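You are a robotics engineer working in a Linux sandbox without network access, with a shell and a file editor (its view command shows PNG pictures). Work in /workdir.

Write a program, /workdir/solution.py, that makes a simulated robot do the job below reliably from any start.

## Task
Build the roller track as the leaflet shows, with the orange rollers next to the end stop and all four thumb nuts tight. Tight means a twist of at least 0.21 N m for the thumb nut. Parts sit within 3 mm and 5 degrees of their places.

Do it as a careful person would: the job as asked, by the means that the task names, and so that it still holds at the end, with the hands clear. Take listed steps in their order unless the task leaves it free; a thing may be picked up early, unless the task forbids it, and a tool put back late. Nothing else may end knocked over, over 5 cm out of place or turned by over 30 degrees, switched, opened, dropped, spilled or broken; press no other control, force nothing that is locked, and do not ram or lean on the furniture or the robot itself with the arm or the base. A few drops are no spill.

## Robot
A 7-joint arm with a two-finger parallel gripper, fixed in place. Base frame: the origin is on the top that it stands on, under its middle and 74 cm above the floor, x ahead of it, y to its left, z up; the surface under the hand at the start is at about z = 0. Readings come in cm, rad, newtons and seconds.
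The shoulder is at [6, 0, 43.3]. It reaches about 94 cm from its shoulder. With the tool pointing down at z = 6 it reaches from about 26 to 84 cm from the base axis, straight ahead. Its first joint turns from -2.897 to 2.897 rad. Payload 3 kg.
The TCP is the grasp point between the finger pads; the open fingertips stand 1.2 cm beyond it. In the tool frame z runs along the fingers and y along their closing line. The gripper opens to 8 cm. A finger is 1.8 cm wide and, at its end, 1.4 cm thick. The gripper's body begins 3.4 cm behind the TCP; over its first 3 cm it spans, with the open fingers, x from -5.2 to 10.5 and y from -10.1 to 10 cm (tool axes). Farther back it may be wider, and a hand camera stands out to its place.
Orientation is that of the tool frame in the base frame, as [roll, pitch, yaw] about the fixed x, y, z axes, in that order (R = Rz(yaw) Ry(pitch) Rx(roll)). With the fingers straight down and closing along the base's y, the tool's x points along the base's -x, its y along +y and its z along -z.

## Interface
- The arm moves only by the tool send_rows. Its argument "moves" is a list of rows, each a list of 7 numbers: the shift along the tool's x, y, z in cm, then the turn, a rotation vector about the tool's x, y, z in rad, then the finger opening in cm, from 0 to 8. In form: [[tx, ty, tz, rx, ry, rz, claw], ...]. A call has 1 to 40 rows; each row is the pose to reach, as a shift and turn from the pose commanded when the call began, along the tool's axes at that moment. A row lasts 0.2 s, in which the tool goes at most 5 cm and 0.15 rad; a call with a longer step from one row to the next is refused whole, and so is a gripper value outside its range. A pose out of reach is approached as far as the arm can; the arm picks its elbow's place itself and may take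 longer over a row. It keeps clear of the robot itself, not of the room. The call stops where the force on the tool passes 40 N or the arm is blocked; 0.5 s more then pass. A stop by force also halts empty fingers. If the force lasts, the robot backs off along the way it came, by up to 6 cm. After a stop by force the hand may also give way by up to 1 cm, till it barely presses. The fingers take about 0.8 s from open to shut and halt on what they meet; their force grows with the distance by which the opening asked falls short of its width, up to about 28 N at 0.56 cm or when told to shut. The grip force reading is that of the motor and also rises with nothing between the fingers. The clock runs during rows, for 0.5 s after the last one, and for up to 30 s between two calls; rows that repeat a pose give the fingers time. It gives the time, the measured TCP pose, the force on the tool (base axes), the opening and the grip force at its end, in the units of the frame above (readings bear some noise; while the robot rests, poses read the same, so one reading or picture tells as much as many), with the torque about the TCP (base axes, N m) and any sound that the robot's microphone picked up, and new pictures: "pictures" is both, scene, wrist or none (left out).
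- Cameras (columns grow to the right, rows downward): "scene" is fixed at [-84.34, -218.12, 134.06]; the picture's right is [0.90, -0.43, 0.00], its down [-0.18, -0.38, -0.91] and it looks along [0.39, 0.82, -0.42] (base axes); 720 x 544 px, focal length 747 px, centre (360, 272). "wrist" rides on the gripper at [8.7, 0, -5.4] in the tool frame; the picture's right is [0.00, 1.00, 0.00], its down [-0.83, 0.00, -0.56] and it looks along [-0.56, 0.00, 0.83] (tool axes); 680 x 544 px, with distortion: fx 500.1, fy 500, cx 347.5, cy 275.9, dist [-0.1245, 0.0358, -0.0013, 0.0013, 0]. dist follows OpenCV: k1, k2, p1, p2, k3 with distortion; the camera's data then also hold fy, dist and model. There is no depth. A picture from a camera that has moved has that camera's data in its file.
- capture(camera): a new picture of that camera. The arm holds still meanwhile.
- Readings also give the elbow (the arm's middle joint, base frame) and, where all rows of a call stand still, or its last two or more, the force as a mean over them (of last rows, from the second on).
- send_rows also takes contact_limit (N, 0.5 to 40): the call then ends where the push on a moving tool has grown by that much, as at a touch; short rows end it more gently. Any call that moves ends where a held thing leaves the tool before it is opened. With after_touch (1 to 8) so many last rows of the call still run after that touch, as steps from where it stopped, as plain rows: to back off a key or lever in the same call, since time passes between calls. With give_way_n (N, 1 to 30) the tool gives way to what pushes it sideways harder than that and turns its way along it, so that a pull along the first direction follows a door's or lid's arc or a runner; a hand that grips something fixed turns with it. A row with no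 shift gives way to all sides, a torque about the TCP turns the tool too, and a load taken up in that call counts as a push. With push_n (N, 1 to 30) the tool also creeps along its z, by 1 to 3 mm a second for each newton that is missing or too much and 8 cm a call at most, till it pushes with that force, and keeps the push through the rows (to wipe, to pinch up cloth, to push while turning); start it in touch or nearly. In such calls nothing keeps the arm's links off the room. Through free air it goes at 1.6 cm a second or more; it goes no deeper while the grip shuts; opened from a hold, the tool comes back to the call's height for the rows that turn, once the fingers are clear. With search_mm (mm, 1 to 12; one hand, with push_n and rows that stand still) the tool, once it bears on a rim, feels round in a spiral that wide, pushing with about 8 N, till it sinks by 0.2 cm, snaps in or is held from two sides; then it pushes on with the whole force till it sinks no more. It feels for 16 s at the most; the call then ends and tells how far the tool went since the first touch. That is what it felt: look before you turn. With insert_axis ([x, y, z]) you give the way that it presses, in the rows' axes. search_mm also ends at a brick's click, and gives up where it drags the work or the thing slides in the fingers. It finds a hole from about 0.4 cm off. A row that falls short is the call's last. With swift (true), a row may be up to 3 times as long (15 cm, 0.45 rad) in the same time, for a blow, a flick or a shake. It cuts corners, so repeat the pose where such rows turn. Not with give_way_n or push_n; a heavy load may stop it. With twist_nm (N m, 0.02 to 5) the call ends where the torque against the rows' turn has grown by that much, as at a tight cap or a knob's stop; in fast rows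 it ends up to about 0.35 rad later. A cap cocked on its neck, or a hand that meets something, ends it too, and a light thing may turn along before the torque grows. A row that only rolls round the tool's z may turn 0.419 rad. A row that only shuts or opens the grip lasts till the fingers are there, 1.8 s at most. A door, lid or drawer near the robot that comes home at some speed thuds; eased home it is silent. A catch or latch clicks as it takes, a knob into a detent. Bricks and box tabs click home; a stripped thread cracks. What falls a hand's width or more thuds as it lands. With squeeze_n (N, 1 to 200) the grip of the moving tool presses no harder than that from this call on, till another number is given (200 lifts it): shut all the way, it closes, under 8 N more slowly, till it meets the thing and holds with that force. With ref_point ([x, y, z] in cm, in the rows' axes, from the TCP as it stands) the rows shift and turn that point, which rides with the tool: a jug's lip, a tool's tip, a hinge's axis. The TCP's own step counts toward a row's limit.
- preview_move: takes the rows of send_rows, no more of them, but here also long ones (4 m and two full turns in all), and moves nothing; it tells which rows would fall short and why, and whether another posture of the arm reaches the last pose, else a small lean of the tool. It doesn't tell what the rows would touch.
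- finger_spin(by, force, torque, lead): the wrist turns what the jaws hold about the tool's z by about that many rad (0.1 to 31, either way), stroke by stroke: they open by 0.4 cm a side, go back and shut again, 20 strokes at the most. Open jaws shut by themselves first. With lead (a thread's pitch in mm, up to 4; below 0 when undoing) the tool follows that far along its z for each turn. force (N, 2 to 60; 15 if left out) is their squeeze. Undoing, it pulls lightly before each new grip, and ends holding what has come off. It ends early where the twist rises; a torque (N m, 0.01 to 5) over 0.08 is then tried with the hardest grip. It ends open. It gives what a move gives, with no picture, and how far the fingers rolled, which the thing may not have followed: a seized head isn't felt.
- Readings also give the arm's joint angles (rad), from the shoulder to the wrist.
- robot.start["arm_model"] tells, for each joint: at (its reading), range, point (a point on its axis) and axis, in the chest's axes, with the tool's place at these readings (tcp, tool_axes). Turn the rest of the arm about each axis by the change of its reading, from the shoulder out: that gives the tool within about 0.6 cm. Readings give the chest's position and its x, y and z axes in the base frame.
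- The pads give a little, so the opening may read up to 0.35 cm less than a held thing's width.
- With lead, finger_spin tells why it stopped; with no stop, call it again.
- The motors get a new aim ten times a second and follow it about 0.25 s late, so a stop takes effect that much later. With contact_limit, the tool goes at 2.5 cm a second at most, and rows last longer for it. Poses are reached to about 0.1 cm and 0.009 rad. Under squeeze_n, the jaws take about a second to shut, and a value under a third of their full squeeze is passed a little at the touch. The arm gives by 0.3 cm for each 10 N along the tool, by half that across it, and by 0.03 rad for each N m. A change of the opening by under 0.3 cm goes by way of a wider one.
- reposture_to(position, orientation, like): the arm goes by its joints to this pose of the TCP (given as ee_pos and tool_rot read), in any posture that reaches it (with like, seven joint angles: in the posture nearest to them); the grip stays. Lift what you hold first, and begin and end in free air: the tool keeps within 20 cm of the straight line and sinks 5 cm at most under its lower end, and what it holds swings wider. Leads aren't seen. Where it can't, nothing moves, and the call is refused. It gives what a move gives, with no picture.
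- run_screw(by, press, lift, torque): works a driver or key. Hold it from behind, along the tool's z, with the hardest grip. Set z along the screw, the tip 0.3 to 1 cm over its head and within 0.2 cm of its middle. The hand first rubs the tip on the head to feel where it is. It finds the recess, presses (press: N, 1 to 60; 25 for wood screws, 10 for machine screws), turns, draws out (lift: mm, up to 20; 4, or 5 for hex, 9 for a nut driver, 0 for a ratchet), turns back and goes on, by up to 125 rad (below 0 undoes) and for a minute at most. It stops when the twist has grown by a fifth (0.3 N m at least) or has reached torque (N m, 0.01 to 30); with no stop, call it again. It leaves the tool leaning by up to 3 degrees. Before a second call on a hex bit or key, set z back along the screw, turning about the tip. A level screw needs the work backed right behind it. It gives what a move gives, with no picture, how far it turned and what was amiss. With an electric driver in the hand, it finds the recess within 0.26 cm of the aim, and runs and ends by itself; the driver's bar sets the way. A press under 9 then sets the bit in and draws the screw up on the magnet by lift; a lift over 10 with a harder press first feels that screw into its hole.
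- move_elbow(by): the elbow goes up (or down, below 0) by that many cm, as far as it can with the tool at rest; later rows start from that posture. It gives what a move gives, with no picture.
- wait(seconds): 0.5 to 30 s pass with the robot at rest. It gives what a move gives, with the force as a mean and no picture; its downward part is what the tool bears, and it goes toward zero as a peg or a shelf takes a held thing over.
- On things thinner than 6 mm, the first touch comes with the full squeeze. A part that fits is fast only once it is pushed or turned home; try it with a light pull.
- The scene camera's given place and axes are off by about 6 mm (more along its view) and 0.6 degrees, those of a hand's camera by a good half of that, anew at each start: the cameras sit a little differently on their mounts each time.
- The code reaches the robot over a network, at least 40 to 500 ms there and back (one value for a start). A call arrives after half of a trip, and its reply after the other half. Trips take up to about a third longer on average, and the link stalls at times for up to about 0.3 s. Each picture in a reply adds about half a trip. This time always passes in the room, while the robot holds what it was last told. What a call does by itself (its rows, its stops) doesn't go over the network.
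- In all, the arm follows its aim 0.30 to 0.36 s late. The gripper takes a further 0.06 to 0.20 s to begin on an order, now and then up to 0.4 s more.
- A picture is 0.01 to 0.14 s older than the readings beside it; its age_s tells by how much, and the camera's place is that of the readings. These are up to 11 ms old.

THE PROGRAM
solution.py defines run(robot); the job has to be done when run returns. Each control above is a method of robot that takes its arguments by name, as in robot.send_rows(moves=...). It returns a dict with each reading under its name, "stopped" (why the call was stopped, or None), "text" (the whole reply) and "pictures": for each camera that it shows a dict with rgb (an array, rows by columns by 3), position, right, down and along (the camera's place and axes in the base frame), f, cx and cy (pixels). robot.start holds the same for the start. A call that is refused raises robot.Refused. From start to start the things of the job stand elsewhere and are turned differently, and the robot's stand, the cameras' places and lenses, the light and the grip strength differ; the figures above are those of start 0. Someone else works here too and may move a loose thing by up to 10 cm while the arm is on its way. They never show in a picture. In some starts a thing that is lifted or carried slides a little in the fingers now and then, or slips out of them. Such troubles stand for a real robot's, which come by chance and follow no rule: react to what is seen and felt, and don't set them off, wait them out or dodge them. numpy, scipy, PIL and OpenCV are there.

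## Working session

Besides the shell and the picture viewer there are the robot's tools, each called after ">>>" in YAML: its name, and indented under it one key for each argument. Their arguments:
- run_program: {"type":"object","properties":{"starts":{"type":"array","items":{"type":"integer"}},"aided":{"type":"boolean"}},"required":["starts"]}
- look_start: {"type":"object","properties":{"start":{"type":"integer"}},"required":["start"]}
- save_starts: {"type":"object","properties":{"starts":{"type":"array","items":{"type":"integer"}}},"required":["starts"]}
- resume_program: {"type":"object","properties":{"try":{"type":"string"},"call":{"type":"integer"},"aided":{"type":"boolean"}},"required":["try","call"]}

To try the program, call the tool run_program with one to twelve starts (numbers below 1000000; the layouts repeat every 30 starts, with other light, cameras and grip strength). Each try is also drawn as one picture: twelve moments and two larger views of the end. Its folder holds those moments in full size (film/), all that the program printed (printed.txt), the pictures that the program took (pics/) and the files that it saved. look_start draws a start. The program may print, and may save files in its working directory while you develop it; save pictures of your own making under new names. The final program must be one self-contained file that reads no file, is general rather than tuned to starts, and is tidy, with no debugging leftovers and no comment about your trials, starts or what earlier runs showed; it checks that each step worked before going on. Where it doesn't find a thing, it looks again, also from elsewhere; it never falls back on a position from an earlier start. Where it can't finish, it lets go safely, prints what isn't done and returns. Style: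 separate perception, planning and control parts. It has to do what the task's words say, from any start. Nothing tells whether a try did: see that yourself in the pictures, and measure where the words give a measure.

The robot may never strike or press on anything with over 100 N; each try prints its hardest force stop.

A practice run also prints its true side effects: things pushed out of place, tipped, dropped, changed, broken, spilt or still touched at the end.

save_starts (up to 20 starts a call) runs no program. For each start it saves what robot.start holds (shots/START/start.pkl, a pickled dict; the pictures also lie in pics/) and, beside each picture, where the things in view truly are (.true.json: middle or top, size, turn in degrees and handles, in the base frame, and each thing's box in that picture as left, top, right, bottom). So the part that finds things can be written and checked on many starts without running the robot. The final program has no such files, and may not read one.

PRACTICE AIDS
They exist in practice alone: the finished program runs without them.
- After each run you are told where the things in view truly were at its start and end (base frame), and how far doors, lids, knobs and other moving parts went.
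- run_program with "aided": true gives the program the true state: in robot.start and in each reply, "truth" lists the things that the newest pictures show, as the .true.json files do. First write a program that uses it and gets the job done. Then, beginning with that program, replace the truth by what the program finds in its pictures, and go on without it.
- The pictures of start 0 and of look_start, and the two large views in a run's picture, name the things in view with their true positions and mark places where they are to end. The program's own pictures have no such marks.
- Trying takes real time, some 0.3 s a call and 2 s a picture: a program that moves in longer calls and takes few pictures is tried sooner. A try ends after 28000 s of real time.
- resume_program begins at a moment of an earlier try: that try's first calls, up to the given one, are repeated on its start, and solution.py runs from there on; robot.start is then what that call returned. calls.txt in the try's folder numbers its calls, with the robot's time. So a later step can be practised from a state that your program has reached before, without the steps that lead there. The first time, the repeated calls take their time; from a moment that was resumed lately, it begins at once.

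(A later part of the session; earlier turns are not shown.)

```bash
cd /workdir; cat src/28_bench.py src/40_plan.py
```

```text
# =============================================================================
# What is known of the bench
# =============================================================================

DELIVERED_IN = {STEEL_ROLLER: CRADLE, ORANGE_ROLLER: CRADLE, STOP: HOLDER}


def in_frame(place):
    return abs(place[0]) < RAIL_OUTER and abs(place[1]) < RAIL_LENGTH / 2 + 1.5


@dataclass(frozen=True, eq=False)
class Seat:
    """A place for a part: where it ends, and from what height above that it is guided."""
    name: str
    kind: Kind
    pose: np.ndarray
    entry: float
    built_in: bool = True

    def holds(self, pose, slack=1.0):
        """Whether a part of the right kind with this pose sits level on the seat."""
        if not self.built_in:
            return pose[2, 3] < self.pose[2, 3] + 0.6
        step = inverse(self.pose) @ pose
        square = np.linalg.norm(step[2 if self.kind is NUT else 1:3, 0]) < 0.04 * slack
        return bool(square and np.linalg.norm(step[:3, 3]) < 0.35 * slack)

    def has_caught(self, thing):
        """Whether a loose part already sits on the seat or, being a nut, anywhere on its stud."""
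        rise = np.clip(thing.place[2] - self.pose[2, 3], 0, self.entry) if self.kind is NUT else 0.0
        return thing.kind is self.kind and self.holds(raised(thing.pose, -rise))


def seats_in_order(stop_end):
    """The seats in the leaflet's order; stop_end is the end of the frame with the slot."""
    kinds = [STEEL_ROLLER] * 7 + [ORANGE_ROLLER] * 2
    rails = (("far", STUD_ACROSS), ("near", -STUD_ACROSS))
    bar_top = RAIL_TOP + BAR.height
    return [
        *[Seat(f"{kind.name} in notch {number}", kind, level(0, stop_end * along, ROLLER_SEAT), 2.1)
          for number, (kind, along) in enumerate(zip(kinds, NOTCHES), 1)],
        Seat("end stop in its slot", STOP, level(0, stop_end * SLOT, SLOT_FLOOR + STOP.height / 2), RAIL_TOP - SLOT_FLOOR),
        *[Seat(f"guide bar on the {rail} rail", BAR, level(x, 0, RAIL_TOP + BAR.height / 2, np.pi / 2), STUD_TOP - RAIL_TOP)
          for rail, x in rails],
        *[Seat(f"thumb nut on the {side} {rail} stud", NUT, level(x, y, bar_top + NUT_HEIGHT / 2), STUD_TOP - bar_top)
          for rail, x in rails for side, y in (("left", STUD_ALONG), ("right", -STUD_ALONG))]]


@dataclass
class Bench:
    """What is known to stand where."""
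    calibration: Calibration
    surveyed: bool = False
    ends: tuple = (-90.0, 90.0)
    leaflet: Thing = None
    leaflet_home: np.ndarray = None
    leaflet_pushed: bool = False
    holder: np.ndarray = None
    cradles: list = field(default_factory=list)
    fixtures: list = field(default_factory=list)
    loose: list = field(default_factory=list)
    seats: list = field(default_factory=list)
    built: dict = field(default_factory=dict)
    mistaken: list = field(default_factory=list)
    out_of_reach: list = field(default_factory=list)

    def is_plausible(self, thing):
        """Whether a find is new, rests on something, and lies neither where it cannot nor where it proved a mistake."""
        known = [*self.loose, *self.built.values(), self.leaflet, *(other for other in self.mistaken if other.kind is thing.kind)]
        fixed, rest = (Space(solids).room([thing.pose], thing.kind.solids)[0]
                       for solids in (FRAME.solids + self.fixtures, self.obstacles()))
        covered = in_frame(thing.place) and thing.place[2] < ROLLER_SEAT and any(
            abs(other.place[1] - thing.place[1]) < 2.5 for other in self.built.values() if other.kind in ROLLERS)
        return not (any(map(thing.meets, known)) or (is_askew(thing) and rest > 0.5)
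                    or (thing.kind.upright is NUT and (fixed < -0.3 or covered)))

    def add(self, thing):
        """Notes a loose part; one that stands as it was delivered has a holder under it."""
        self.loose.append(thing)
        if thing.kind in DELIVERED_IN and not is_askew(thing):
            self.fixtures += placed(level(*thing.place[:2], 0.0, heading(thing.pose)), DELIVERED_IN[thing.kind])
            if thing.kind in ROLLERS:
                self.cradles.append(thing.pose)
            elif self.holder is None:
                self.holder = thing.pose

    def open_seats(self):
        return [seat for seat in self.seats if seat not in self.built]

    def missing(self, kind):
        """How many parts of a kind are still needed and have not been found."""
        return sum(seat.kind is kind for seat in self.open_seats()) - len(self.of_kind(kind))

    def of_kind(self, kind):
        return [thing for thing in self.loose if thing.kind.upright is kind]

    def parts(self, without=None):
        things = [*self.loose, *self.built.values(), self.leaflet]
        return [solid for thing in things if thing not in (None, without) for solid in thing.solids]

    def blockers(self, without=None):
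        """What may hide a part from the camera."""
        return placed(self.calibration.base, STAND[:1]) + FRAME.solids[:2] + self.parts(without)

    def _beyond(self, end):
        """The room past an end of the table, where a wall and its window frame may be.

        Behind the stop's holder, the wrist may reach out a little, high up.
        """
        if self.holder is None or self.holder[1, 3] * end < 0:
            return [span((-90, 90), (0.98 * end, 3 * end), (0, 120)), span((-90, -31), (0.91 * end, end), (10, 120))]
        return [span((-90, 90), (end, 3 * end), (0, 12)), span((-3, 90), (end, 3 * end), (0, 120)),
                span((-90, 90), (1.2 * end, 3 * end), (0, 120))]

    def obstacles(self, without=None):
        """What the arm must keep clear of. Before the survey, that is all the room above the table."""
        around = placed(self.calibration.base, STAND) + [solid for end in self.ends for solid in self._beyond(end)]
        if not self.surveyed:
            return around + [span((-150, 150), (-150, 150), (0, LEAFLET_HEIGHT))]
        table = [span((-150, 150), (-150, 150), (-10, -0.05)), span((33, 90), (-150, 150), (0, 120))]
        return around + table + FRAME.solids + STUDS + self.fixtures + self.parts(without)


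# =============================================================================
# Planning: views, grips and pushes
# =============================================================================

CAMERA_PITCH = 0.598
LEAFLET_BACK, LEAFLET_TRAVEL = 13.7, 4.3
FIRST_TURN, LONGEST_STROKE = 2.5, 5.1
LEANS = (0, -0.25, 0.25, -0.5, 0.5, 0.6, 0.7, 0.8)  # of the hand; above 0 the camera rises
LOW_LEANS = (1.0, 1.15, 1.3)  # to reach under the robot's plate


def aimed(turned, target, range_, mount):
    """The tool pose, turned like this, that has a target in the middle of the picture."""
    camera = turned @ mount
    return shift(*(target - range_ * camera[:3, 2] - camera[:3, 3])) @ turned


def viewpoints(target, range_, mount, base, yaws=(np.pi, 0.0, np.pi / 2, -np.pi / 2)):
    """Tool poses that put a target in the middle of the picture, the steepest views first."""
    outward = np.subtract(target, base[:3, 3]) * [1, 1, 0]
    axis = np.cross(outward / np.linalg.norm(outward), UP)
    for slant, yaw in itertools.product((0.0, 0.25, 0.5, -0.25), yaws):
        yield aimed(turn(*(slant * axis)) @ pointing_down(0, 0, 0, yaw) @ turn(y=CAMERA_PITCH), target, range_, mount)


@dataclass
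class Grip:
    """The tool's pose on a part, the opening on the way there, and how little it is liked."""
    pose: np.ndarray
    opening: float
    cost: float


def grip_on(thing, offset, height, yaw, pitch=0.0, roll=0.0):
    return thing.pose @ pointing_down(offset, 0, height, yaw) @ turn(y=pitch) @ turn(x=roll)


def roller_grips(roller):
    """Beside a close neighbour the opening is narrow, and the hand higher, aside or aslant."""
    return [Grip(grip_on(roller, 0, 0, yaw, roll=roll) @ shift(0, aside, -height), opening,
                 3 * abs(roll) + height + 6 * max(height - 0.7, 0) + 0.1 * (opening < 4))
            for yaw in (np.pi, 0) for roll in np.arange(-5, 6) * 0.11 for height in (0.1, 0.35, 0.7, 1.0, 1.3, 1.7)
            for opening, aside in ((4.6, 0), (3.1, 0), (3.1, -0.1), (3.1, 0.1))]


def stop_grips(stop):
    return [Grip(grip_on(stop, 1.5 * np.cos(yaw), height, yaw), 2.6, height) for yaw in (np.pi, 0) for height in (1.1, 2.0)]


def bar_grips(bar):
    """The grip is off the middle, with the nearer hole in the camera's sight; the cost is the risk of sagging."""
    return [Grip(grip_on(bar, offset * np.cos(yaw), height, yaw, roll=roll), opening,
                 0.1 * offset * (0.6 * height + 5 * abs(roll)) + 0.2 * (4.2 - opening))
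            for offset in (10, 11.5, 13) for height in (0.7, 1.0, 1.25) for yaw in (np.pi, 0)
            for roll in (0, -0.07, 0.07, -0.13, 0.13) for opening in (4.2, 3.0)]


def nut_grips(nut):
    """The pads take the nut between them, with the fingertips just above its lower face."""
    grips = []
    for yaw, pitch, height in itertools.product(np.radians(np.arange(0, 360, 15)), LEANS, (-0.5, -0.1)):
        tips = 0.5 * np.cos(pitch) + 0.9 * abs(np.sin(pitch))
        pose = grip_on(nut, 0, height + tips, yaw, pitch) @ shift(z=0.5 - FINGERTIP)
        grips += [Grip(pose, opening, 3 * abs(pitch) + height + 0.2 * (5 - opening)) for opening in (5.0, 3.5)]
    return grips


def fallen_nut_grips(nut):
    """The more the hand leans, the further it can turn the nut over."""
    grips = []
    for yaw, pitch in itertools.product(np.arange(8) * np.pi / 4 if nut.kind is NUT_ON_HEAD else (0, np.pi), (-0.5, 0.8, 0)):
        tips = 0.5 * np.cos(pitch) + 0.9 * abs(np.sin(pitch))
        pose = grip_on(nut, 0.25 * (nut.kind is NUT_ON_EDGE), max(tips - nut.kind.height / 2 + 0.25, -0.1), yaw, pitch)
        grips += [Grip(pose @ shift(z=0.5 - FINGERTIP), opening, 0.2 * (5 - opening) + (not pitch)) for opening in (5.0, 3.5)]
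    return grips


def flat_stop_grips(stop):
    """The fingertips go down on both sides of the plate, as far as they can and as near to its middle."""
    return [Grip(grip_on(stop, offset, height, yaw, pitch) @ shift(0.9 * np.sign(pitch), 0, -FINGERTIP),
                 8.0, 0.2 * abs(offset) + abs(pitch) + height)
            for offset in np.linspace(-7, 7, 9) for height in (-1.0, -0.5, -0.15) for yaw in (np.pi, 0)
            for pitch in (0, -0.25, 0.25)]


def upended_stop_grips(stop):
    """The hand comes in aslant over a long edge."""
    return [Grip(grip_on(stop, -2.2 * np.cos(yaw), height, yaw, pitch), 2.6, 0.1 * height + abs(pitch - 1.1))
            for yaw in (np.pi, 0) for pitch in (0.8, 1.0, 1.2, 1.4) for height in (3.0, 5.0, 6.9)]


GRIPS = {STEEL_ROLLER: roller_grips, ORANGE_ROLLER: roller_grips, STOP: stop_grips, BAR: bar_grips, NUT: nut_grips,
         NUT_ASLANT: fallen_nut_grips, NUT_ON_EDGE: fallen_nut_grips, NUT_ON_HEAD: fallen_nut_grips,
         FLAT_STOP: flat_stop_grips, UPENDED_STOP: upended_stop_grips}


def release_opening(kind):
    return min(kind.width + (0.45 if kind in ROLLERS else 0.9), 8.0)


def trial_goals(seat, goal):
    """Where to aim a part in turn while it catches; the stop is tried further and further to its two sides."""
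    if seat.kind.upright is STOP:
        thin = goal[:3, seat.kind.solids[0][0][:3, 1].argmax()]
        return [shift(*(offset * thin)) @ goal for offset in (0, 0, 0.12, -0.12, 0.25, -0.25, 0.4, -0.4)]
    return [shift(*offset) @ goal for offset in ((0, 0), (0, 0), (0.13, 0), (-0.13, 0), (0, 0.12), (0, -0.12))]


def way_in(seat, goal, tool):
    """The poses of a part from just above its seat to a little below it."""
    top, bottom = raised(goal, seat.entry + 0.5), raised(goal, -0.3)
    poses = [top, *straight_path(top, bottom, 0.13)]
    if seat.kind is STOP and seat.built_in:
        # One corner goes in first, well clear of the slot's end; that end then guides the other corner in.
        corner = shift(-STOP_SIZE[0] / 2, 0, -STOP.height / 2)
        top, *corners = [goal @ corner @ shift(inward, 0, seat.entry - depth) @ turn(y=-tilt) @ inverse(corner)
                         for inward, depth, tilt in ((0.45, -0.7, 0.12), (0.45, 0.9, 0.12), (0.0, 0.9, 0.12),
                                                     (-0.08, 0.9, 0.06), (-0.11, 1.0, 0.0), (0.0, 1.5, 0.0))]
        poses = [top, *along(top, [*corners, bottom], 0.13)]
    if seat.kind is BAR and seat.built_in:
        # The bar sways about the stud next to the hand, so that its other hole finds its stud too.
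        stud = min((goal @ shift(side * STUD_ALONG) for side in (-1, 1)), key=lambda pose: distance(pose, tool))
        poses[4:20] = [stud @ turn(z=0.008 * np.sin(k * np.pi / 4)) @ inverse(stud) @ pose
                       for k, pose in enumerate(poses[4:20], 1)]
    return poses


@dataclass
class Transfer:
    """How a part gets from where it lies to a seat."""
    thing: Thing
    grip: Grip
    approach: Route
    lift: list
    seat: Seat


@dataclass
class Drag:
    """How a part is drawn over the table by the tips of the shut fingers."""
    thing: Thing
    approach: Route
    touch: np.ndarray
    end: np.ndarray


class Planner:
    """Plans from the arm's present posture, on the bench as it is known."""

    def __init__(self, kinematics, bench, joints, pose):
        self.kinematics, self.bench, self.joints, self.pose = kinematics, bench, joints, pose

    def router(self, solids, without=None):
        return Router(self.kinematics, Space(self.bench.obstacles(without)), solids, self.bench.out_of_reach)

    def route(self, goal, solids, then=()):
        return self.router(solids).route(self.joints, self.pose, goal, then)

    def grips(self, thing, margin=TIGHT, standing_for=None):
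        """The grips on a part that touch nothing else, the best first."""
        space, result = Space(self.bench.obstacles(standing_for or thing)), []
        grips = GRIPS[thing.kind](thing)
        for opening in {grip.opening for grip in grips}:
            chosen = [grip for grip in grips if grip.opening == opening]
            poses = [grip.pose for grip in chosen]
            fits = Space(thing.solids).room(poses, PALM) > TIGHT
            rooms = np.minimum(space.room(poses, PALM), space.room([raised(pose, 0.3) for pose in poses], fingers(opening)))
            fits &= space.room(poses, fingers(opening)) > TIGHT
            for grip, room in zip(itertools.compress(chosen, fits), rooms[fits]):
                if room > margin:
                    grip.cost += max(0.0, 0.6 - room) + 0.03 * np.linalg.norm(step_between(self.pose, grip.pose)[3:])
                    result.append(grip)
        return sorted(result, key=lambda grip: grip.cost)

    def has_room(self, seat, tool, without=None, margin=-0.15):
        """Whether the hand can go down to this pose, and open, with a part for a seat."""
        if seat.built_in and tool[2, 2] > (-0.99 if seat.kind is NUT else -0.95):
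            return False
        poses = [raised(tool, rise) for rise in (0.1, 1, 2, 3, 4)]
        return Space(self.bench.obstacles(without)).room(poses, hand(release_opening(seat.kind))).min() > margin

    def goals(self, seat, held, without=None, margin=0.25):
        """The poses of a held part on its seat that leave room for the hand and that the arm reaches."""
        poses = [seat.pose @ turn(z=2 * np.pi * k / seat.kind.symmetry) for k in range(seat.kind.symmetry)]
        for pose in sorted(poses, key=lambda pose: np.linalg.norm(step_between(self.pose, pose @ inverse(held))[3:])):
            tool = pose @ inverse(held)
            if self.has_room(seat, tool, without, margin) and self.kinematics.postures(tool, self.joints):
                yield pose

    def carry(self, seat, goal, held, joints, start, without=None):
        """The route of a held part to just above its seat."""
        tool = goal @ inverse(held)
        above = raised(tool, seat.entry + 0.9)
        then = [tool, tool @ turn(z=FIRST_TURN)] if seat.kind is NUT and seat.built_in else [tool]
        solids = hand(seat.kind.width) + placed(held, seat.kind.solids)
        return self.router(solids, without).route(joints, start, above, then)

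    def transfer(self, things, seats):
        """The best way to bring one of the parts to one of the seats, or None."""
        options = sorted(((thing, grip) for thing in things for grip in self.grips(thing)), key=lambda pair: pair[1].cost)
        effort = 0
        for thing, grip in options:
            held = in_hand(grip.pose, thing.pose)
            targets = list(itertools.islice(((seat, goal) for seat in seats for goal in self.goals(seat, held, thing)), 6))
            if not targets or not self.kinematics.postures(grip.pose, self.joints):
                continue
            lift = self._lift(thing, grip, held)
            for approach, joints in self._approaches(grip.pose, hand(grip.opening), lift, thing) if lift else []:
                for seat, goal in targets:
                    if self.carry(seat, goal, held, joints, lift[-1], thing):
                        return Transfer(thing, grip, approach, lift, seat)
                    effort += 4
            effort += bool(lift)
            if effort > 100:
                break
        return None

    def _lift(self, thing, grip, held):
        """Corners that take a part up and, where something is above it, out from under that."""
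        router = self.router(hand(thing.kind.width) + placed(held, thing.kind.solids), thing)
        free = raised(grip.pose, 3.2 if thing.kind.upright is STOP else 1.2)
        outward = self.kinematics.base[:3, 0]
        for aside in [NOTHING, -4 * grip.pose[:3, 2], *(amount * outward for amount in (2, 4, 7))]:
            corners = [shift(*aside) @ free, shift(*(aside + 7 * UP)) @ free]
            if router.can_leave(free, corners):
                return [free, corners[0], raised(corners[0], 2.0)]
        return None

    def _approaches(self, touch, solids, then, thing):
        """Routes to a pose to look from before the hand goes down, each with the posture at the end of then."""
        router = self.router(solids)
        for rise in (8.0, 5.5, 3.0):
            hover = touch @ shift(z=-rise)
            if self.router(solids, thing).clear(hover, [touch], TIGHT):
                for route in router.routes(self.joints, self.pose, hover, [touch, *then]):
                    yield route, router.follow(route.joints, hover, [touch, *then])

    def _can_be_taken(self, thing, standing_for, seats):
        """Whether a part that lay like this would have a comfortable grip."""
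        for grip in self.grips(thing, 0.35, standing_for)[:12]:
            held = in_hand(grip.pose, thing.pose)
            if (any(True for seat in seats for _ in self.goals(seat, held, standing_for))
                    and all(self.kinematics.postures(grip.pose @ shift(z=-rise), self.joints) for rise in (0, 5.5))):
                return True
        return False

    def _free_places(self, nut):
        """Places on the table, past the ends of the bars, that have room for a nut and the hand; the nearest first."""
        poses = [level(x, side * y, 0.0) for x in (-14, -17, -20) for side in (-1, 1) for y in range(26, 50, 3)]
        rooms = Space(self.bench.obstacles(nut)).room(poses, [box((0, 0, 4), (2, 2, 0))])
        others = Space(self.bench.parts(nut) + self.bench.fixtures).room(poses, [box((0, 0, 0.8), (5, 5, 1), 0.5)])
        reaches = np.linalg.norm([pose[:2, 3] - apply(self.kinematics.base, self.kinematics.points[0])[:2] for pose in poses], axis=1)
        free = itertools.compress(poses, (rooms > 2.9) & (others > 1.5) & (reaches > 36) & (reaches < 68))
        return sorted(free, key=lambda pose: distance(pose, nut.pose))

    def _parking(self, nut, seats):
        """Places from which a nut, lying as it does, is easy to take on to one of the seats."""
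        parked = (Thing(nut.kind, raised(place, LOOKS[nut.kind].usual_height) @ turn(z=quarters * np.pi / 2))
                  for place in self._free_places(nut) for quarters in range(4 if nut.kind.symmetry == 1 else 1))
        handy = (thing for thing in parked if not seats or self._can_be_taken(thing, nut, seats))
        return [Seat("parking place", nut.kind, thing.pose, 0.3, built_in=False) for thing in itertools.islice(handy, 4)]

    def _free_cradles(self, roller):
        """Empty cradles in which a roller has room for the fingers on both sides."""
        rooms = Space(self.bench.parts()).room(self.bench.cradles or [roller.pose], roller.kind.solids)
        return [Seat("empty cradle", roller.kind, pose, 1.5, built_in=False)
                for pose in itertools.compress(self.bench.cradles, rooms > 1.7)]

    def righting(self, thing):
        """Places on which a fallen part stands a quarter turn nearer to upright: on the table, or in its holder."""
        if thing.kind.upright is NUT:
            height, angle = {NUT_ON_HEAD: (1.45, 1.3), NUT_ON_EDGE: (0.95, 1.3), NUT_ASLANT: (0.8, 0.7)}[thing.kind]
            poses = [level(*place[:2, 3], height, yaw) @ turn(y=-angle)
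                     for place in self._free_places(thing)[:7:3] for yaw in np.arange(8) * np.pi / 4]
            return [Seat("parking place", thing.kind, pose, 0.3, built_in=False) for pose in poses]
        holder = self.bench.holder
        if holder is None:
            return []
        if thing.kind is FLAT_STOP:
            holder = raised(holder, (UPENDED_STOP.height - STOP.height) / 2) @ turn(z=np.pi / 2)
        return [Seat("stop's holder", thing.kind, holder @ turn(z=yaw) @ turn(y=-np.pi / 2), 2.5, built_in=False)
                for yaw in (0, np.pi)]

    def next_step(self, things, seat):
        """The transfer of one of the parts to a seat or, failing that, a step that leads to one; or None."""
        upright = [thing for thing in things if thing.kind is seat.kind]
        steps = [(self.transfer, [thing for thing in upright if in_frame(thing.place) or is_askew(thing)], [seat]),
                 (self.transfer, upright, [seat]), (self.rescue, upright, [seat])]
        for thing in (thing for thing in things if thing.kind.fallen_from):
            steps += [(plan, [thing], self.righting(thing)) for plan in (self.transfer, self.rescue)]
        return next(filter(None, (plan(things, seats) for plan, things, seats in steps)), None)

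    def rescue(self, things, seats=()):
        """A way to get at one of the parts in an awkward place: a nut is parked, a roller's neighbour is moved,
        or else the part is dragged."""
        for roller, other in itertools.product(things, self.bench.loose):
            if roller.kind in ROLLERS and other.kind in ROLLERS and 0 < distance(roller.pose, other.pose) < 4:
                transfer = self.transfer([other], self._free_cradles(other))
                if transfer:
                    return transfer
        for nut in (thing for thing in things if thing.kind.upright is NUT):
            parking = self._parking(nut, seats)
            transfer = self.transfer([nut], parking)
            if transfer:
                return transfer
            seats = [*seats, *parking[:1]]
        return self._drag([thing for thing in things if thing.kind.upright is NUT or thing.kind in (BAR, FLAT_STOP)], seats)

    def _drag(self, things, seats):
        """The shortest drag after which one of the parts can be taken, or None."""
        steps = [np.array([x, y, 0.0]) for x in (0, -1, 1, -2, 2, -3, 3, -4.5, 4.5, -6, 6, 8) for y in range(-18, 19, 3) if x or y]
        for step, thing in itertools.product(sorted(steps, key=np.linalg.norm), things):
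            way = [thing.pose, *straight_path(thing.pose, shift(*step) @ thing.pose),
                   level(*(thing.place + step)[:2], LOOKS[thing.kind].usual_height, heading(thing.pose))]
            rooms = Space(self.bench.obstacles(thing)).room([raised(pose, 0.35) for pose in way], thing.kind.solids)
            free = rooms >= min(rooms[0] - 0.1, 0.3)
            moved = Thing(thing.kind, way[-1] if free[-1] else way[-2])
            if free[:-1].all() and self._can_be_taken(moved, thing, seats):
                drag = self._press(thing, step)
                if drag:
                    return drag
        return None

    def _press(self, thing, step):
        """Where and how the fingertips can press on a part for the whole of a drag."""
        offsets = [offset for offset in (0, -4, 4, -7, 7, -11, 11, -14, 14, -18, 18) if abs(offset) < thing.kind.outline[:, 0].max()]
        options = []
        for offset, yaw, pitch in itertools.product(offsets, np.arange(12) * np.pi / 6, (*LEANS, *LOW_LEANS)):
            spot = grip_on(thing, offset, thing.kind.height / 2, yaw) @ shift(-0.5 * (pitch in LOW_LEANS))
            touch = spot @ turn(y=pitch) @ shift(0.9 * np.sign(pitch), 0, -FINGERTIP)
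            options.append((0.05 * abs(offset) + 2 * abs(pitch), touch))
        poses = np.array([touch for _, touch in options])
        space = Space(self.bench.obstacles(thing))
        rooms = np.min([space.room(shift(*(share * step)) @ poses, hand(0.0)) for share in np.linspace(0, 1, 6)], 0)
        rooms = np.minimum(rooms, Space(thing.solids).room(poses, PALM))
        for _, touch in sorted(itertools.compress(options, rooms > 0.25), key=lambda option: option[0])[:30]:
            end = shift(*step) @ touch
            for approach, _ in self._approaches(touch, hand(0.0), [end, end @ shift(z=-4)], thing):
                return Drag(thing, approach, touch, end)
        return None

    def leaflet_push(self):
        """Tool poses before and after a push with both fingertips that leaves room for the hand on the far rail."""
        leaflet = self.bench.leaflet
        skew = abs(np.sin(heading(leaflet.pose)))
        leeway = self.bench.leaflet_home[0] + LEAFLET_TRAVEL - leaflet.place[0]
        if leaflet.place[0] - STUD_ALONG * skew > LEAFLET_BACK - 0.4 or leeway < 0.5:
            return None
        height = 7.2
        touch = (level(leaflet.place[0] + height * LEAFLET_RUN / LEAFLET_HEIGHT, leaflet.place[1], height)
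                 @ pointing_down(0, 0, 0, np.pi) @ turn(y=-0.35) @ shift(0.9, 0, -FINGERTIP))
        travel = np.clip(LEAFLET_BACK + 0.3 - leaflet.place[0], 0.5, leeway)
        return shift(x=-1.5) @ touch, shift(x=travel) @ touch

    def stroke(self, nut, most):
        """How far the tool can roll about a nut, up to the given angle in its direction."""
        router, joints, angle = self.router(hand(release_opening(NUT)), nut), self.joints, 0.0
        while abs(angle) < abs(most):
            here, angle = self.pose @ turn(z=angle), angle + np.copysign(0.3, most)
            there = self.pose @ turn(z=angle)
            joints = router.follow(joints, here, [there]) if router.clear(here, [there], TIGHT) else None
            if joints is None or self.kinematics.slack(joints) < min(0.15, self.kinematics.slack(self.joints) - 0.03):
                return angle - np.copysign(0.3, most)
        return angle
```

```bash
cd /workdir; cat src/55_scout.py src/60_job.py
```

```text
# =============================================================================
# Control: getting about and looking round
# =============================================================================

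OVERVIEW = [(-6, -42), (-6, -21), (-6, 0), (-6, 21), (-6, 42), (-22, 42)]
CLOSER_VIEW = [*[(2, y) for y in range(-45, 50, 15)], *[(-17, y) for y in range(45, -50, -15)],
               (-32, -40), (-32, 35), (-32, 52), (-12, 56)]


class Scout:
    """Takes the camera round, and keeps the bench up to date with what it shows."""

    def __init__(self, arm, bench):
        self.arm, self.bench = arm, bench

    def planner(self):
        arm = self.arm
        arm.kinematics.base = arm.base
        return Planner(arm.kinematics, self.bench, arm.joints, arm.aim)

    def travel(self, plan, opening=None):
        """Takes the route that plan(planner) gives, or a new one where the arm falls short; tells whether it arrived."""
        for _ in range(4):
            route = plan(self.planner())
            if route is None:
                break
            try:
                self.arm.travel(route, opening)
                return True
            except OutOfReach as trouble:
                self.bench.out_of_reach.append(trouble.pose)
        return False

    def go(self, goal, opening, then=()):
        """Brings the empty hand to a pose, and tells whether it arrived."""
        return self.travel(lambda planner: planner.route(goal, hand(opening), then), opening)

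    def look_from(self, poses):
        """A list with the view from the first of the poses that can be reached; else an empty one."""
        return [self.arm.look()] if any(self.go(pose, 8.0) for pose in poses) else []

    def look_at(self, places, range_):
        return [view for place in places
                for view in self.look_from(viewpoints(np.r_[place, 0][:3], range_, self.arm.mount, self.arm.base))]

    def survey(self):
        """Finds the frame, and then everything round it."""
        self._find_frame()
        views = self.look_at(OVERVIEW, 46)
        frame = fit(FRAME, np.eye(4), views, (1, 1, 0, 0, 0, 0.03), 14)
        self.bench.calibration.base = inverse(frame.pose) @ self.bench.calibration.base
        self.bench.ends = table_ends(views)
        self.find_leaflet()
        self.bench.surveyed = True
        for end, yaw in itertools.product((1, -1), np.pi * np.array([0.5, 1.0, 1.5, 0.0])):
            views += self.look_from([pointing_down(0, end * 17.5, 14, yaw)])
        if calibrate(views) < 0.5:
            raise Trouble("the frame does not look as it should")
        self.bench.seats = seats_in_order(slot_end(views))
        self.find_leaflet()
        self.bench.leaflet_home = self.bench.leaflet.place
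        for kind in PARTS:
            for thing in distinct(self._finds([kind], views))[:self.bench.missing(kind)]:
                self.bench.add(thing)
        self.search()

    def _find_frame(self):
        self.arm.retreat(42 - self.arm.aim[2, 3])
        views = []
        for place in ((38, 0), (32, -28), (32, 28), (52, 0), (10, -42), (10, 42)):
            views += self.look_at([place], 60)
            frame = spot_frame(views) if views else None
            if frame is not None:
                self.bench.calibration.base = inverse(frame)
                self.bench.out_of_reach.clear()
                return
        raise Trouble("the blue frame is nowhere to be seen")

    def find_leaflet(self):
        views = []
        for y, range_, slant in ((0, 42, 0.2), (0, 52, 0.35), (-12, 42, 0.2), (12, 42, 0.2)):
            pose = aimed(pointing_down(0, 0, 0, np.pi) @ turn(y=slant), np.array([14, y, 8]), range_, self.arm.mount)
            views += self.look_from([pose])
            leaflet = find_leaflet(views, FRAME.solids) if views else None
            if leaflet:
                self.bench.leaflet = leaflet
                return
        raise Trouble("the leaflet is nowhere to be seen")

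    def _finds(self, kinds, views, askew=False):
        """The plausible new parts that the views show."""
        bench = self.bench
        finds = [thing for kind in kinds for thing in find(kind, views, bench.blockers(), askew)]
        if kinds[0] in ROLLERS:
            rollers = [thing for thing in (*bench.loose, *bench.built.values()) if thing.kind in ROLLERS]
            finds += find_on_rollers(kinds[0], rollers, views, bench.blockers())
        return list(filter(bench.is_plausible, finds))

    def _bears_out(self, thing):
        """Whether a look from closer by shows a doubtful part too."""
        found = refit(thing, self.look_at([thing.place], 24), self.bench.blockers(), extra_leeway=ASKEW / 2)
        if found is None or found.support < 0.7:
            self.bench.mistaken.append(thing)
        return thing not in self.bench.mistaken

    def _note(self, part, views):
        """Adds the missing parts of a kind that the views show, in whatever way they lie."""
        bench, found = self.bench, []
        for askew in (False, True):
            if sum(map(is_certain, found)) < bench.missing(part):
                found = distinct(found + self._finds([kind for kind in LOOKS if kind.upright is part], views, askew))
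        for thing in found[:bench.missing(part) + 2]:
            if bench.missing(part) and (is_certain(thing) or self._bears_out(thing)):
                bench.add(thing)

    def search(self, near=None):
        """Looks for the missing parts: first round a place, then all over the table."""
        rounds = [(OVERVIEW, 50), (CLOSER_VIEW, 33)]
        if near is not None:
            rounds = [([near[:2] + step for step in ((0, 0), (0, -9), (0, 9))], 38), *rounds]
        for places, range_ in rounds:
            if any(map(self.bench.missing, PARTS)):
                views = self.look_at(places, range_)
                for part in PARTS if views else ():
                    self._note(part, views)
        if any(map(self.bench.missing, PARTS)):
            self.bench.mistaken.clear()

    def look_again(self, thing):
        """Corrects a part's pose by a new picture, and tells whether it was there.

        Seen from the side, a nut also shows which way up it lies.
        """
        views, blockers = [self.arm.look()], self.bench.blockers(thing)
        sight = views[0].eye - thing.place
        from_side = sight[2] < 0.93 * np.linalg.norm(sight)
        kinds = (NUT, NUT_ON_HEAD) if thing.kind in (NUT, NUT_ON_HEAD) and from_side else (thing.kind,)
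        fits = [refit(Thing(kind, thing.pose), views, blockers, extra_leeway=ASKEW / 2 * is_askew(thing)) for kind in kinds]
        for found in distinct(filter(None, fits))[:1]:
            thing.kind, thing.pose = found.kind, found.pose
        return any(fits)

    def look_at_held(self, kind, held):
        """A part's pose in the tool's axes, as a new picture shows it; or None."""
        for _ in range(2):
            found = find_held(kind, held, self.arm.look(), self.bench.blockers())
            if found is not None:
                return found
            self.arm.rest()
        return None

    def confirms(self, seat, views):
        """Whether the part on a seat is seen to sit as it should, in these views or else from elsewhere."""
        thing = self.bench.built[seat]
        for range_ in (None, 26, 34):
            views = self.look_at([thing.place], range_) if range_ else views
            found = refit(thing, views, self.bench.blockers(thing), extra_leeway=ASKEW / 2)
            if found and seat.holds(found.pose):
                return True
        return False

    def inspect(self):
        """Looks over what has been built, and returns the seats whose parts do not sit as they should."""
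        views = self.look_at([(0, y, RAIL_TOP) for y in (-15, 0, 15)], 30) if self.bench.built else []
        return [seat for seat in self.bench.built if not self.confirms(seat, views)]


# =============================================================================
# Control: handling the parts
# =============================================================================

SNUG_TWIST, TIGHT_TWIST, AMPLE_TWIST = 0.12, 0.28, 0.4  # N m; tight is above the 0.21 asked for by more than the noise
TIGHTENING_STEP = 0.09
TURNING_HEIGHT = RAIL_TOP + BAR.height + FINGERTIP + 0.35


class Lost(Trouble):
    """A part has to be looked for afresh."""

    def __init__(self, thing, reason="the {} is not where it was"):
        super().__init__(reason.format(thing.kind.name))
        self.thing = thing


class Hands:
    """Takes, sets down, drags and turns single parts."""

    def __init__(self, arm, scout, bench):
        self.arm, self.scout, self.bench = arm, scout, bench
        self.held, self.origin = np.eye(4), None

    @property
    def part(self):
        """The pose of the held part."""
        return self.arm.pose @ self.held

    def _correction(self, thing):
        """How a part lies now against how it was thought to, by a look from close by."""
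        kind, before = thing.kind, thing.pose
        if not self.scout.look_again(thing):
            raise Lost(thing)
        if thing.kind is not kind or not is_small(step_between(before, thing.pose), 0.7, 0.06):
            raise Trouble(f"the {thing.kind.name} has moved")
        return thing.pose @ inverse(before)

    def _look_at_held(self, seat):
        """Corrects the held part's pose; only a part that is to be built in must be seen."""
        found = self.scout.look_at_held(self.arm.load, self.held)
        if found is None and seat.built_in:
            raise Trouble(f"the {seat.kind.name} has slid too far in the fingers")
        self.held = self.held if found is None else found

    def take(self, transfer):
        arm, thing = self.arm, transfer.thing
        arm.travel(transfer.approach, transfer.grip.opening)
        correction = self._correction(thing)
        grip = correction @ transfer.grip.pose
        above = grip @ shift(z=-min(FINGERTIP + thing.kind.height / 2 + 0.4, 5.5))
        if not arm.creep(straight_path(arm.aim, above, 0.5), 8.0):
            arm.settle(above)
            arm.creep(straight_path(arm.aim, grip, 0.35), 8.0)
        if distance(arm.pose, grip) > 0.4:
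            raise OutOfReach(transfer.grip.pose)
        if not arm.grip(thing.kind):
            arm.open_to(transfer.grip.opening)
            raise Lost(thing)
        self.held = in_hand(arm.pose, thing.pose)
        self.origin = Seat("place it came from", thing.kind, self.part, transfer.lift[0][2, 3] - grip[2, 3], False)
        self.bench.loose.remove(thing)
        for corner in transfer.lift:
            arm.move(correction @ corner)
        self._look_at_held(transfer.seat)

    def carry(self, seat):
        """Brings the held part to just above a seat, and returns the pose that it is to have there; or None."""
        for goal in itertools.islice(self.scout.planner().goals(seat, self.held, margin=-0.15), 6):
            if self.scout.travel(lambda planner: planner.carry(seat, goal, self.held, planner.joints, planner.pose)):
                return goal
        return None

    def _lower(self, poses):
        """Takes the held part slowly through some poses until it bears, and tells whether it is about down."""
        tools = [pose @ inverse(self.held) for pose in poses]
        self.arm.settle(tools[0])
        self.arm.creep(tools[1:], 6.0)
        return self.part[2, 3] < poses[-1][2, 3] + 0.55

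    def _ease_in(self, seat, goal):
        """Eases a part that has caught to and fro under a light push, and lowers it further if it then sinks."""
        arm = self.arm
        arm.rub([shift(*(0.18 * side * goal[:3, axis])) @ arm.aim for axis in (1, 0) for side in (-1, 1, 0)], 3.5, 0.08)
        if self.part[2, 3] < goal[2, 3] + seat.entry - 0.5:
            bottom = level(*self.part[:2, 3], goal[2, 3] - 0.3, heading(goal))
            arm.creep(straight_path(arm.aim, bottom @ inverse(self.held), 0.13), 6.0)

    def insert(self, seat, goal):
        """Lowers the held part onto its seat; where it catches, it is lifted and tried afresh."""
        arm = self.arm
        for trial in trial_goals(seat, goal):
            self._look_at_held(seat)
            if not self.scout.planner().has_room(seat, goal @ inverse(self.held), margin=-0.3):
                raise Trouble(f"the {seat.kind.name} has slid too far in the fingers")
            is_down = self._lower(way_in(seat, trial, arm.aim))
            if not is_down and seat.built_in and seat.kind is not STOP:
                self._ease_in(seat, goal)
            self._look_at_held(seat)
            if seat.holds(self.part, 2.5 if seat.kind is STOP else 1.0):
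                return
            tilt = abs(self.part[2, 0] - goal[2, 0])
            arm.move(raised(arm.aim, goal[2, 3] + seat.entry + 0.9 - self.part[2, 3] + 8 * tilt))
        raise Trouble(f"the {seat.kind.name} does not go onto its seat")

    def bring(self, transfer):
        """Takes a part and sets it on a seat, where it is still held."""
        seat = transfer.seat
        self.take(transfer)
        goal = self.carry(seat)
        if goal is None:
            raise OutOfReach(transfer.grip.pose)
        if seat.kind is NUT and seat.built_in:
            self.start_nut(seat, goal)
        else:
            self.insert(seat, goal)
        self.origin = None
        return Thing(seat.kind, goal)

    def let_go(self):
        arm = self.arm
        arm.open_to(release_opening(arm.load) if arm.load else max(arm.opening, min(arm.gap + 0.5, 8.0)))
        arm.retreat(min(6.0, 20.0 - arm.aim[2, 3]))

    def _put_back(self):
        self.arm.move(raised(self.arm.aim, 2.0))
        goal = self.carry(self.origin)
        if goal is not None:
            self.insert(self.origin, goal)
            self.origin = None

    def free(self):
        """Puts a carried part back where it came from or, failing that, down where it is; then draws back."""
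        arm = self.arm
        with suppress(Trouble):
            if arm.load and self.origin:
                self._put_back()
        with suppress(Trouble):
            if arm.load and self.origin:
                arm.creep(straight_path(arm.aim, raised(arm.aim, FINGERTIP - arm.aim[2, 3]), 0.3), 4.0)
        self.let_go()

    def start_nut(self, seat, goal):
        """Sets the held nut on its stud and turns it, until a light pull shows that the thread has taken."""
        arm, on_stud = self.arm, goal[2, 3] + seat.entry - 0.22
        for _ in range(4):
            self._look_at_held(seat)
            self._lower(straight_path(raised(goal, seat.entry + 0.5), raised(goal, 0.1), 0.08))
            if self.part[2, 3] > on_stud:
                arm.feel_for_hole()
            if self.part[2, 3] < on_stud:
                axis = shift(*self.part[:3, 3])
                arm.through([axis @ turn(z=-angle) @ inverse(axis) @ arm.aim
                             for angle in np.linspace(0, FIRST_TURN, 19)[1:]], push_n=3.0)
                if arm.creep(straight_path(arm.aim, raised(arm.aim, 0.6), 0.06), 7.0):
                    return
            arm.move(raised(goal, seat.entry + 1.0) @ inverse(self.held))
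        raise Trouble("the thumb nut does not go onto its stud")

    def _regrip_nut(self, seat, nut):
        """Turns the open hand back as far as it can go and grips the nut; returns how far it can then turn."""
        arm = self.arm
        arm.open_to(release_opening(NUT))
        arm.move(pointing_down(*seat.pose[:2, 3], TURNING_HEIGHT, heading(arm.aim)))
        back = self.scout.planner().stroke(nut, -LONGEST_STROKE)
        if back:
            arm.roll(back)
        arm.settle(pointing_down(*seat.pose[:2, 3], TURNING_HEIGHT, heading(arm.aim)))
        if not arm.grip(NUT, 28.0):
            raise Trouble("the thumb nut is not on its stud")
        stroke = self.scout.planner().stroke(nut, LONGEST_STROKE)
        if stroke < 0.5:
            raise Trouble("the hand has no room to turn the thumb nut")
        return stroke

    def _pull_up(self, stroke):
        """Turns a snug nut on in small steps, and returns the most twist that it has borne over two of them."""
        twists, most = [0.0], 0.0
        while most < AMPLE_TWIST and len(twists) * TIGHTENING_STEP <= min(stroke, 1.8):
            self.arm.roll(TIGHTENING_STEP)
            twists.append(self.arm.twist)
            most = max(most, np.mean(twists[-2:]))
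        return most

    def tighten_nut(self, seat, nut):
        """Runs a nut down in long strokes and, once it is snug, in small steps until the twist is enough."""
        arm, turned, snug = self.arm, 0.0, False
        if not arm.load:
            poses = [pointing_down(*nut.place[:2], TURNING_HEIGHT, yaw) for yaw in np.pi * np.array([1.0, 0.5, 1.5, 0.0])]
            if not any(self.scout.go(raised(pose, 3.0), release_opening(NUT), [pose]) for pose in poses):
                raise Trouble("the hand cannot get at the thumb nut")
        while turned < 2.5 * 2 * np.pi * seat.entry / THREAD_PITCH:
            stroke = self._regrip_nut(seat, nut)
            turned += stroke
            if snug:
                twist = self._pull_up(stroke)
                if twist > TIGHT_TWIST:
                    return
                snug = twist > SNUG_TWIST
            else:
                snug = arm.roll(stroke, 0.25, THREAD_PITCH, twist_nm=0.2) or arm.twist > SNUG_TWIST
        raise Trouble("the thumb nut does not get tight")

    def drag(self, drag):
        """Draws a part over the table, and returns the place where it should be then."""
        arm, thing = self.arm, drag.thing
        arm.travel(drag.approach, 0.0)
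        correction = self._correction(thing)
        touch, step = correction @ drag.touch, drag.end[:3, 3] - drag.touch[:3, 3]
        try:
            arm.settle(touch @ shift(z=-0.7))
        except OutOfReach as trouble:
            raise OutOfReach(drag.touch) from trouble
        if not (arm.creep(straight_path(arm.aim, touch @ shift(z=0.6), 0.12), 5.0) and arm.press(7.0)):
            raise Lost(thing)
        if arm.creep(straight_path(arm.aim, shift(*step) @ arm.aim, 0.3), 20.0):
            self.bench.out_of_reach.append(drag.touch)
        self.bench.loose.remove(thing)
        arm.retreat(4.0)
        return thing.place + step

    def push_leaflet(self):
        """Slides the leaflet back a little, where it leaves no room for the hand over the far rail."""
        for limit in (15.0, 20.0, 25.0):
            push = self.scout.planner().leaflet_push()
            if push is None:
                break
            if not self.scout.go(push[0], 8.0, push[1:]):
                raise OutOfReach(push[0])
            stopped = self.arm.creep(straight_path(*push, 0.25), limit)
            self.arm.move(push[0])
            self.scout.find_leaflet()
            if not stopped:
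                break
        self.bench.leaflet_pushed = True


# =============================================================================
# The job
# =============================================================================

TRIES = 12  # for each seat


class Job:
    def __init__(self, robot):
        self.bench = Bench(Calibration())
        self.arm = Arm(robot, self.bench.calibration)
        self.scout = Scout(self.arm, self.bench)
        self.hands = Hands(self.arm, self.scout, self.bench)

    def build(self):
        """Fills the seats in their order, and looks over the work before it is covered and at the end."""
        self.scout.survey()
        tries = dict.fromkeys(self.bench.seats, TRIES)
        for kinds in ((*ROLLERS, STOP), PARTS):
            while seats := [seat for seat in self.bench.open_seats() if seat.kind in kinds]:
                seat = seats[0]
                if not self.bench.of_kind(seat.kind):
                    self.scout.search()
                if not self.bench.of_kind(seat.kind):
                    raise Trouble(f"no {seat.kind.name} is to be seen")
                if not tries[seat]:
                    raise Trouble(f"the {seat.name} could not be fitted")
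                tries[seat] -= 1
                self._try(seat)
                if seats[-1] in self.bench.built:
                    self._reopen(self.scout.inspect())

    def _try(self, seat):
        """Takes one step towards filling a seat, and sets things right after trouble."""
        try:
            self._advance(seat)
        except Trouble as trouble:
            print(f"Trouble with the {seat.name}: {trouble}.")
            if isinstance(trouble, OutOfReach):
                self.bench.out_of_reach.append(trouble.pose)
            if isinstance(trouble, Lost):
                self.bench.loose.remove(trouble.thing)
                self.bench.mistaken.append(trouble.thing)
            self.hands.free()
            self.scout.search(trouble.thing.place if isinstance(trouble, Lost) else self.hands.part[:3, 3])
            if isinstance(trouble, Slipped):
                self._reopen(self.scout.inspect())

    def _reopen(self, seats):
        """Takes parts that do not sit right for loose ones again, and looks how they lie."""
        for seat in seats:
            print(f"The {seat.name} does not sit right.")
            del self.bench.built[seat]
        for seat in seats:
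            self.scout.search(seat.pose[:3, 3])

    def _advance(self, seat):
        """Does the next thing that a seat needs: fits a part, or first brings one to where it can be taken."""
        bench, hands, planner = self.bench, self.hands, self.scout.planner()
        things = bench.of_kind(seat.kind)
        if seat.kind is BAR and not bench.leaflet_pushed:
            return hands.push_leaflet()
        for thing in filter(seat.has_caught, things):
            return self._finish(seat, thing)
        buried = [nut for nut in bench.of_kind(NUT) if seat.kind in ROLLERS and in_frame(nut.place)]
        step = planner.rescue(buried) or planner.next_step(things, seat)
        if step is None and bench.out_of_reach:
            return bench.out_of_reach.clear()
        if step is None:
            raise Lost(min(things, key=lambda thing: thing.support), "the hand cannot get at the {}")
        if isinstance(step, Drag):
            return self.scout.search(hands.drag(step))
        thing = hands.bring(step)
        if step.seat is seat:
            bench.add(thing)
            return self._finish(seat, thing)
        hands.let_go()
        return self.scout.search(thing.place)

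    def _finish(self, seat, thing):
        """Tightens a part on its seat if it is a nut, lets go of it and checks how it sits."""
        if seat.kind is NUT:
            self.hands.tighten_nut(seat, thing)
        self.hands.let_go()
        self.bench.loose.remove(thing)
        self.bench.built[seat] = thing
        self.bench.out_of_reach.clear()
        if not self.scout.confirms(seat, [self.arm.look()]):
            self._reopen([seat])


def run(robot):
    job = Job(robot)
    try:
        job.build()
    except Trouble as trouble:
        undone = ", ".join(seat.name for seat in job.bench.open_seats()) or "the whole track"
        print(f"Stopped, as {trouble}. Not done: {undone}.")
    else:
        print("The roller track is built.")
```

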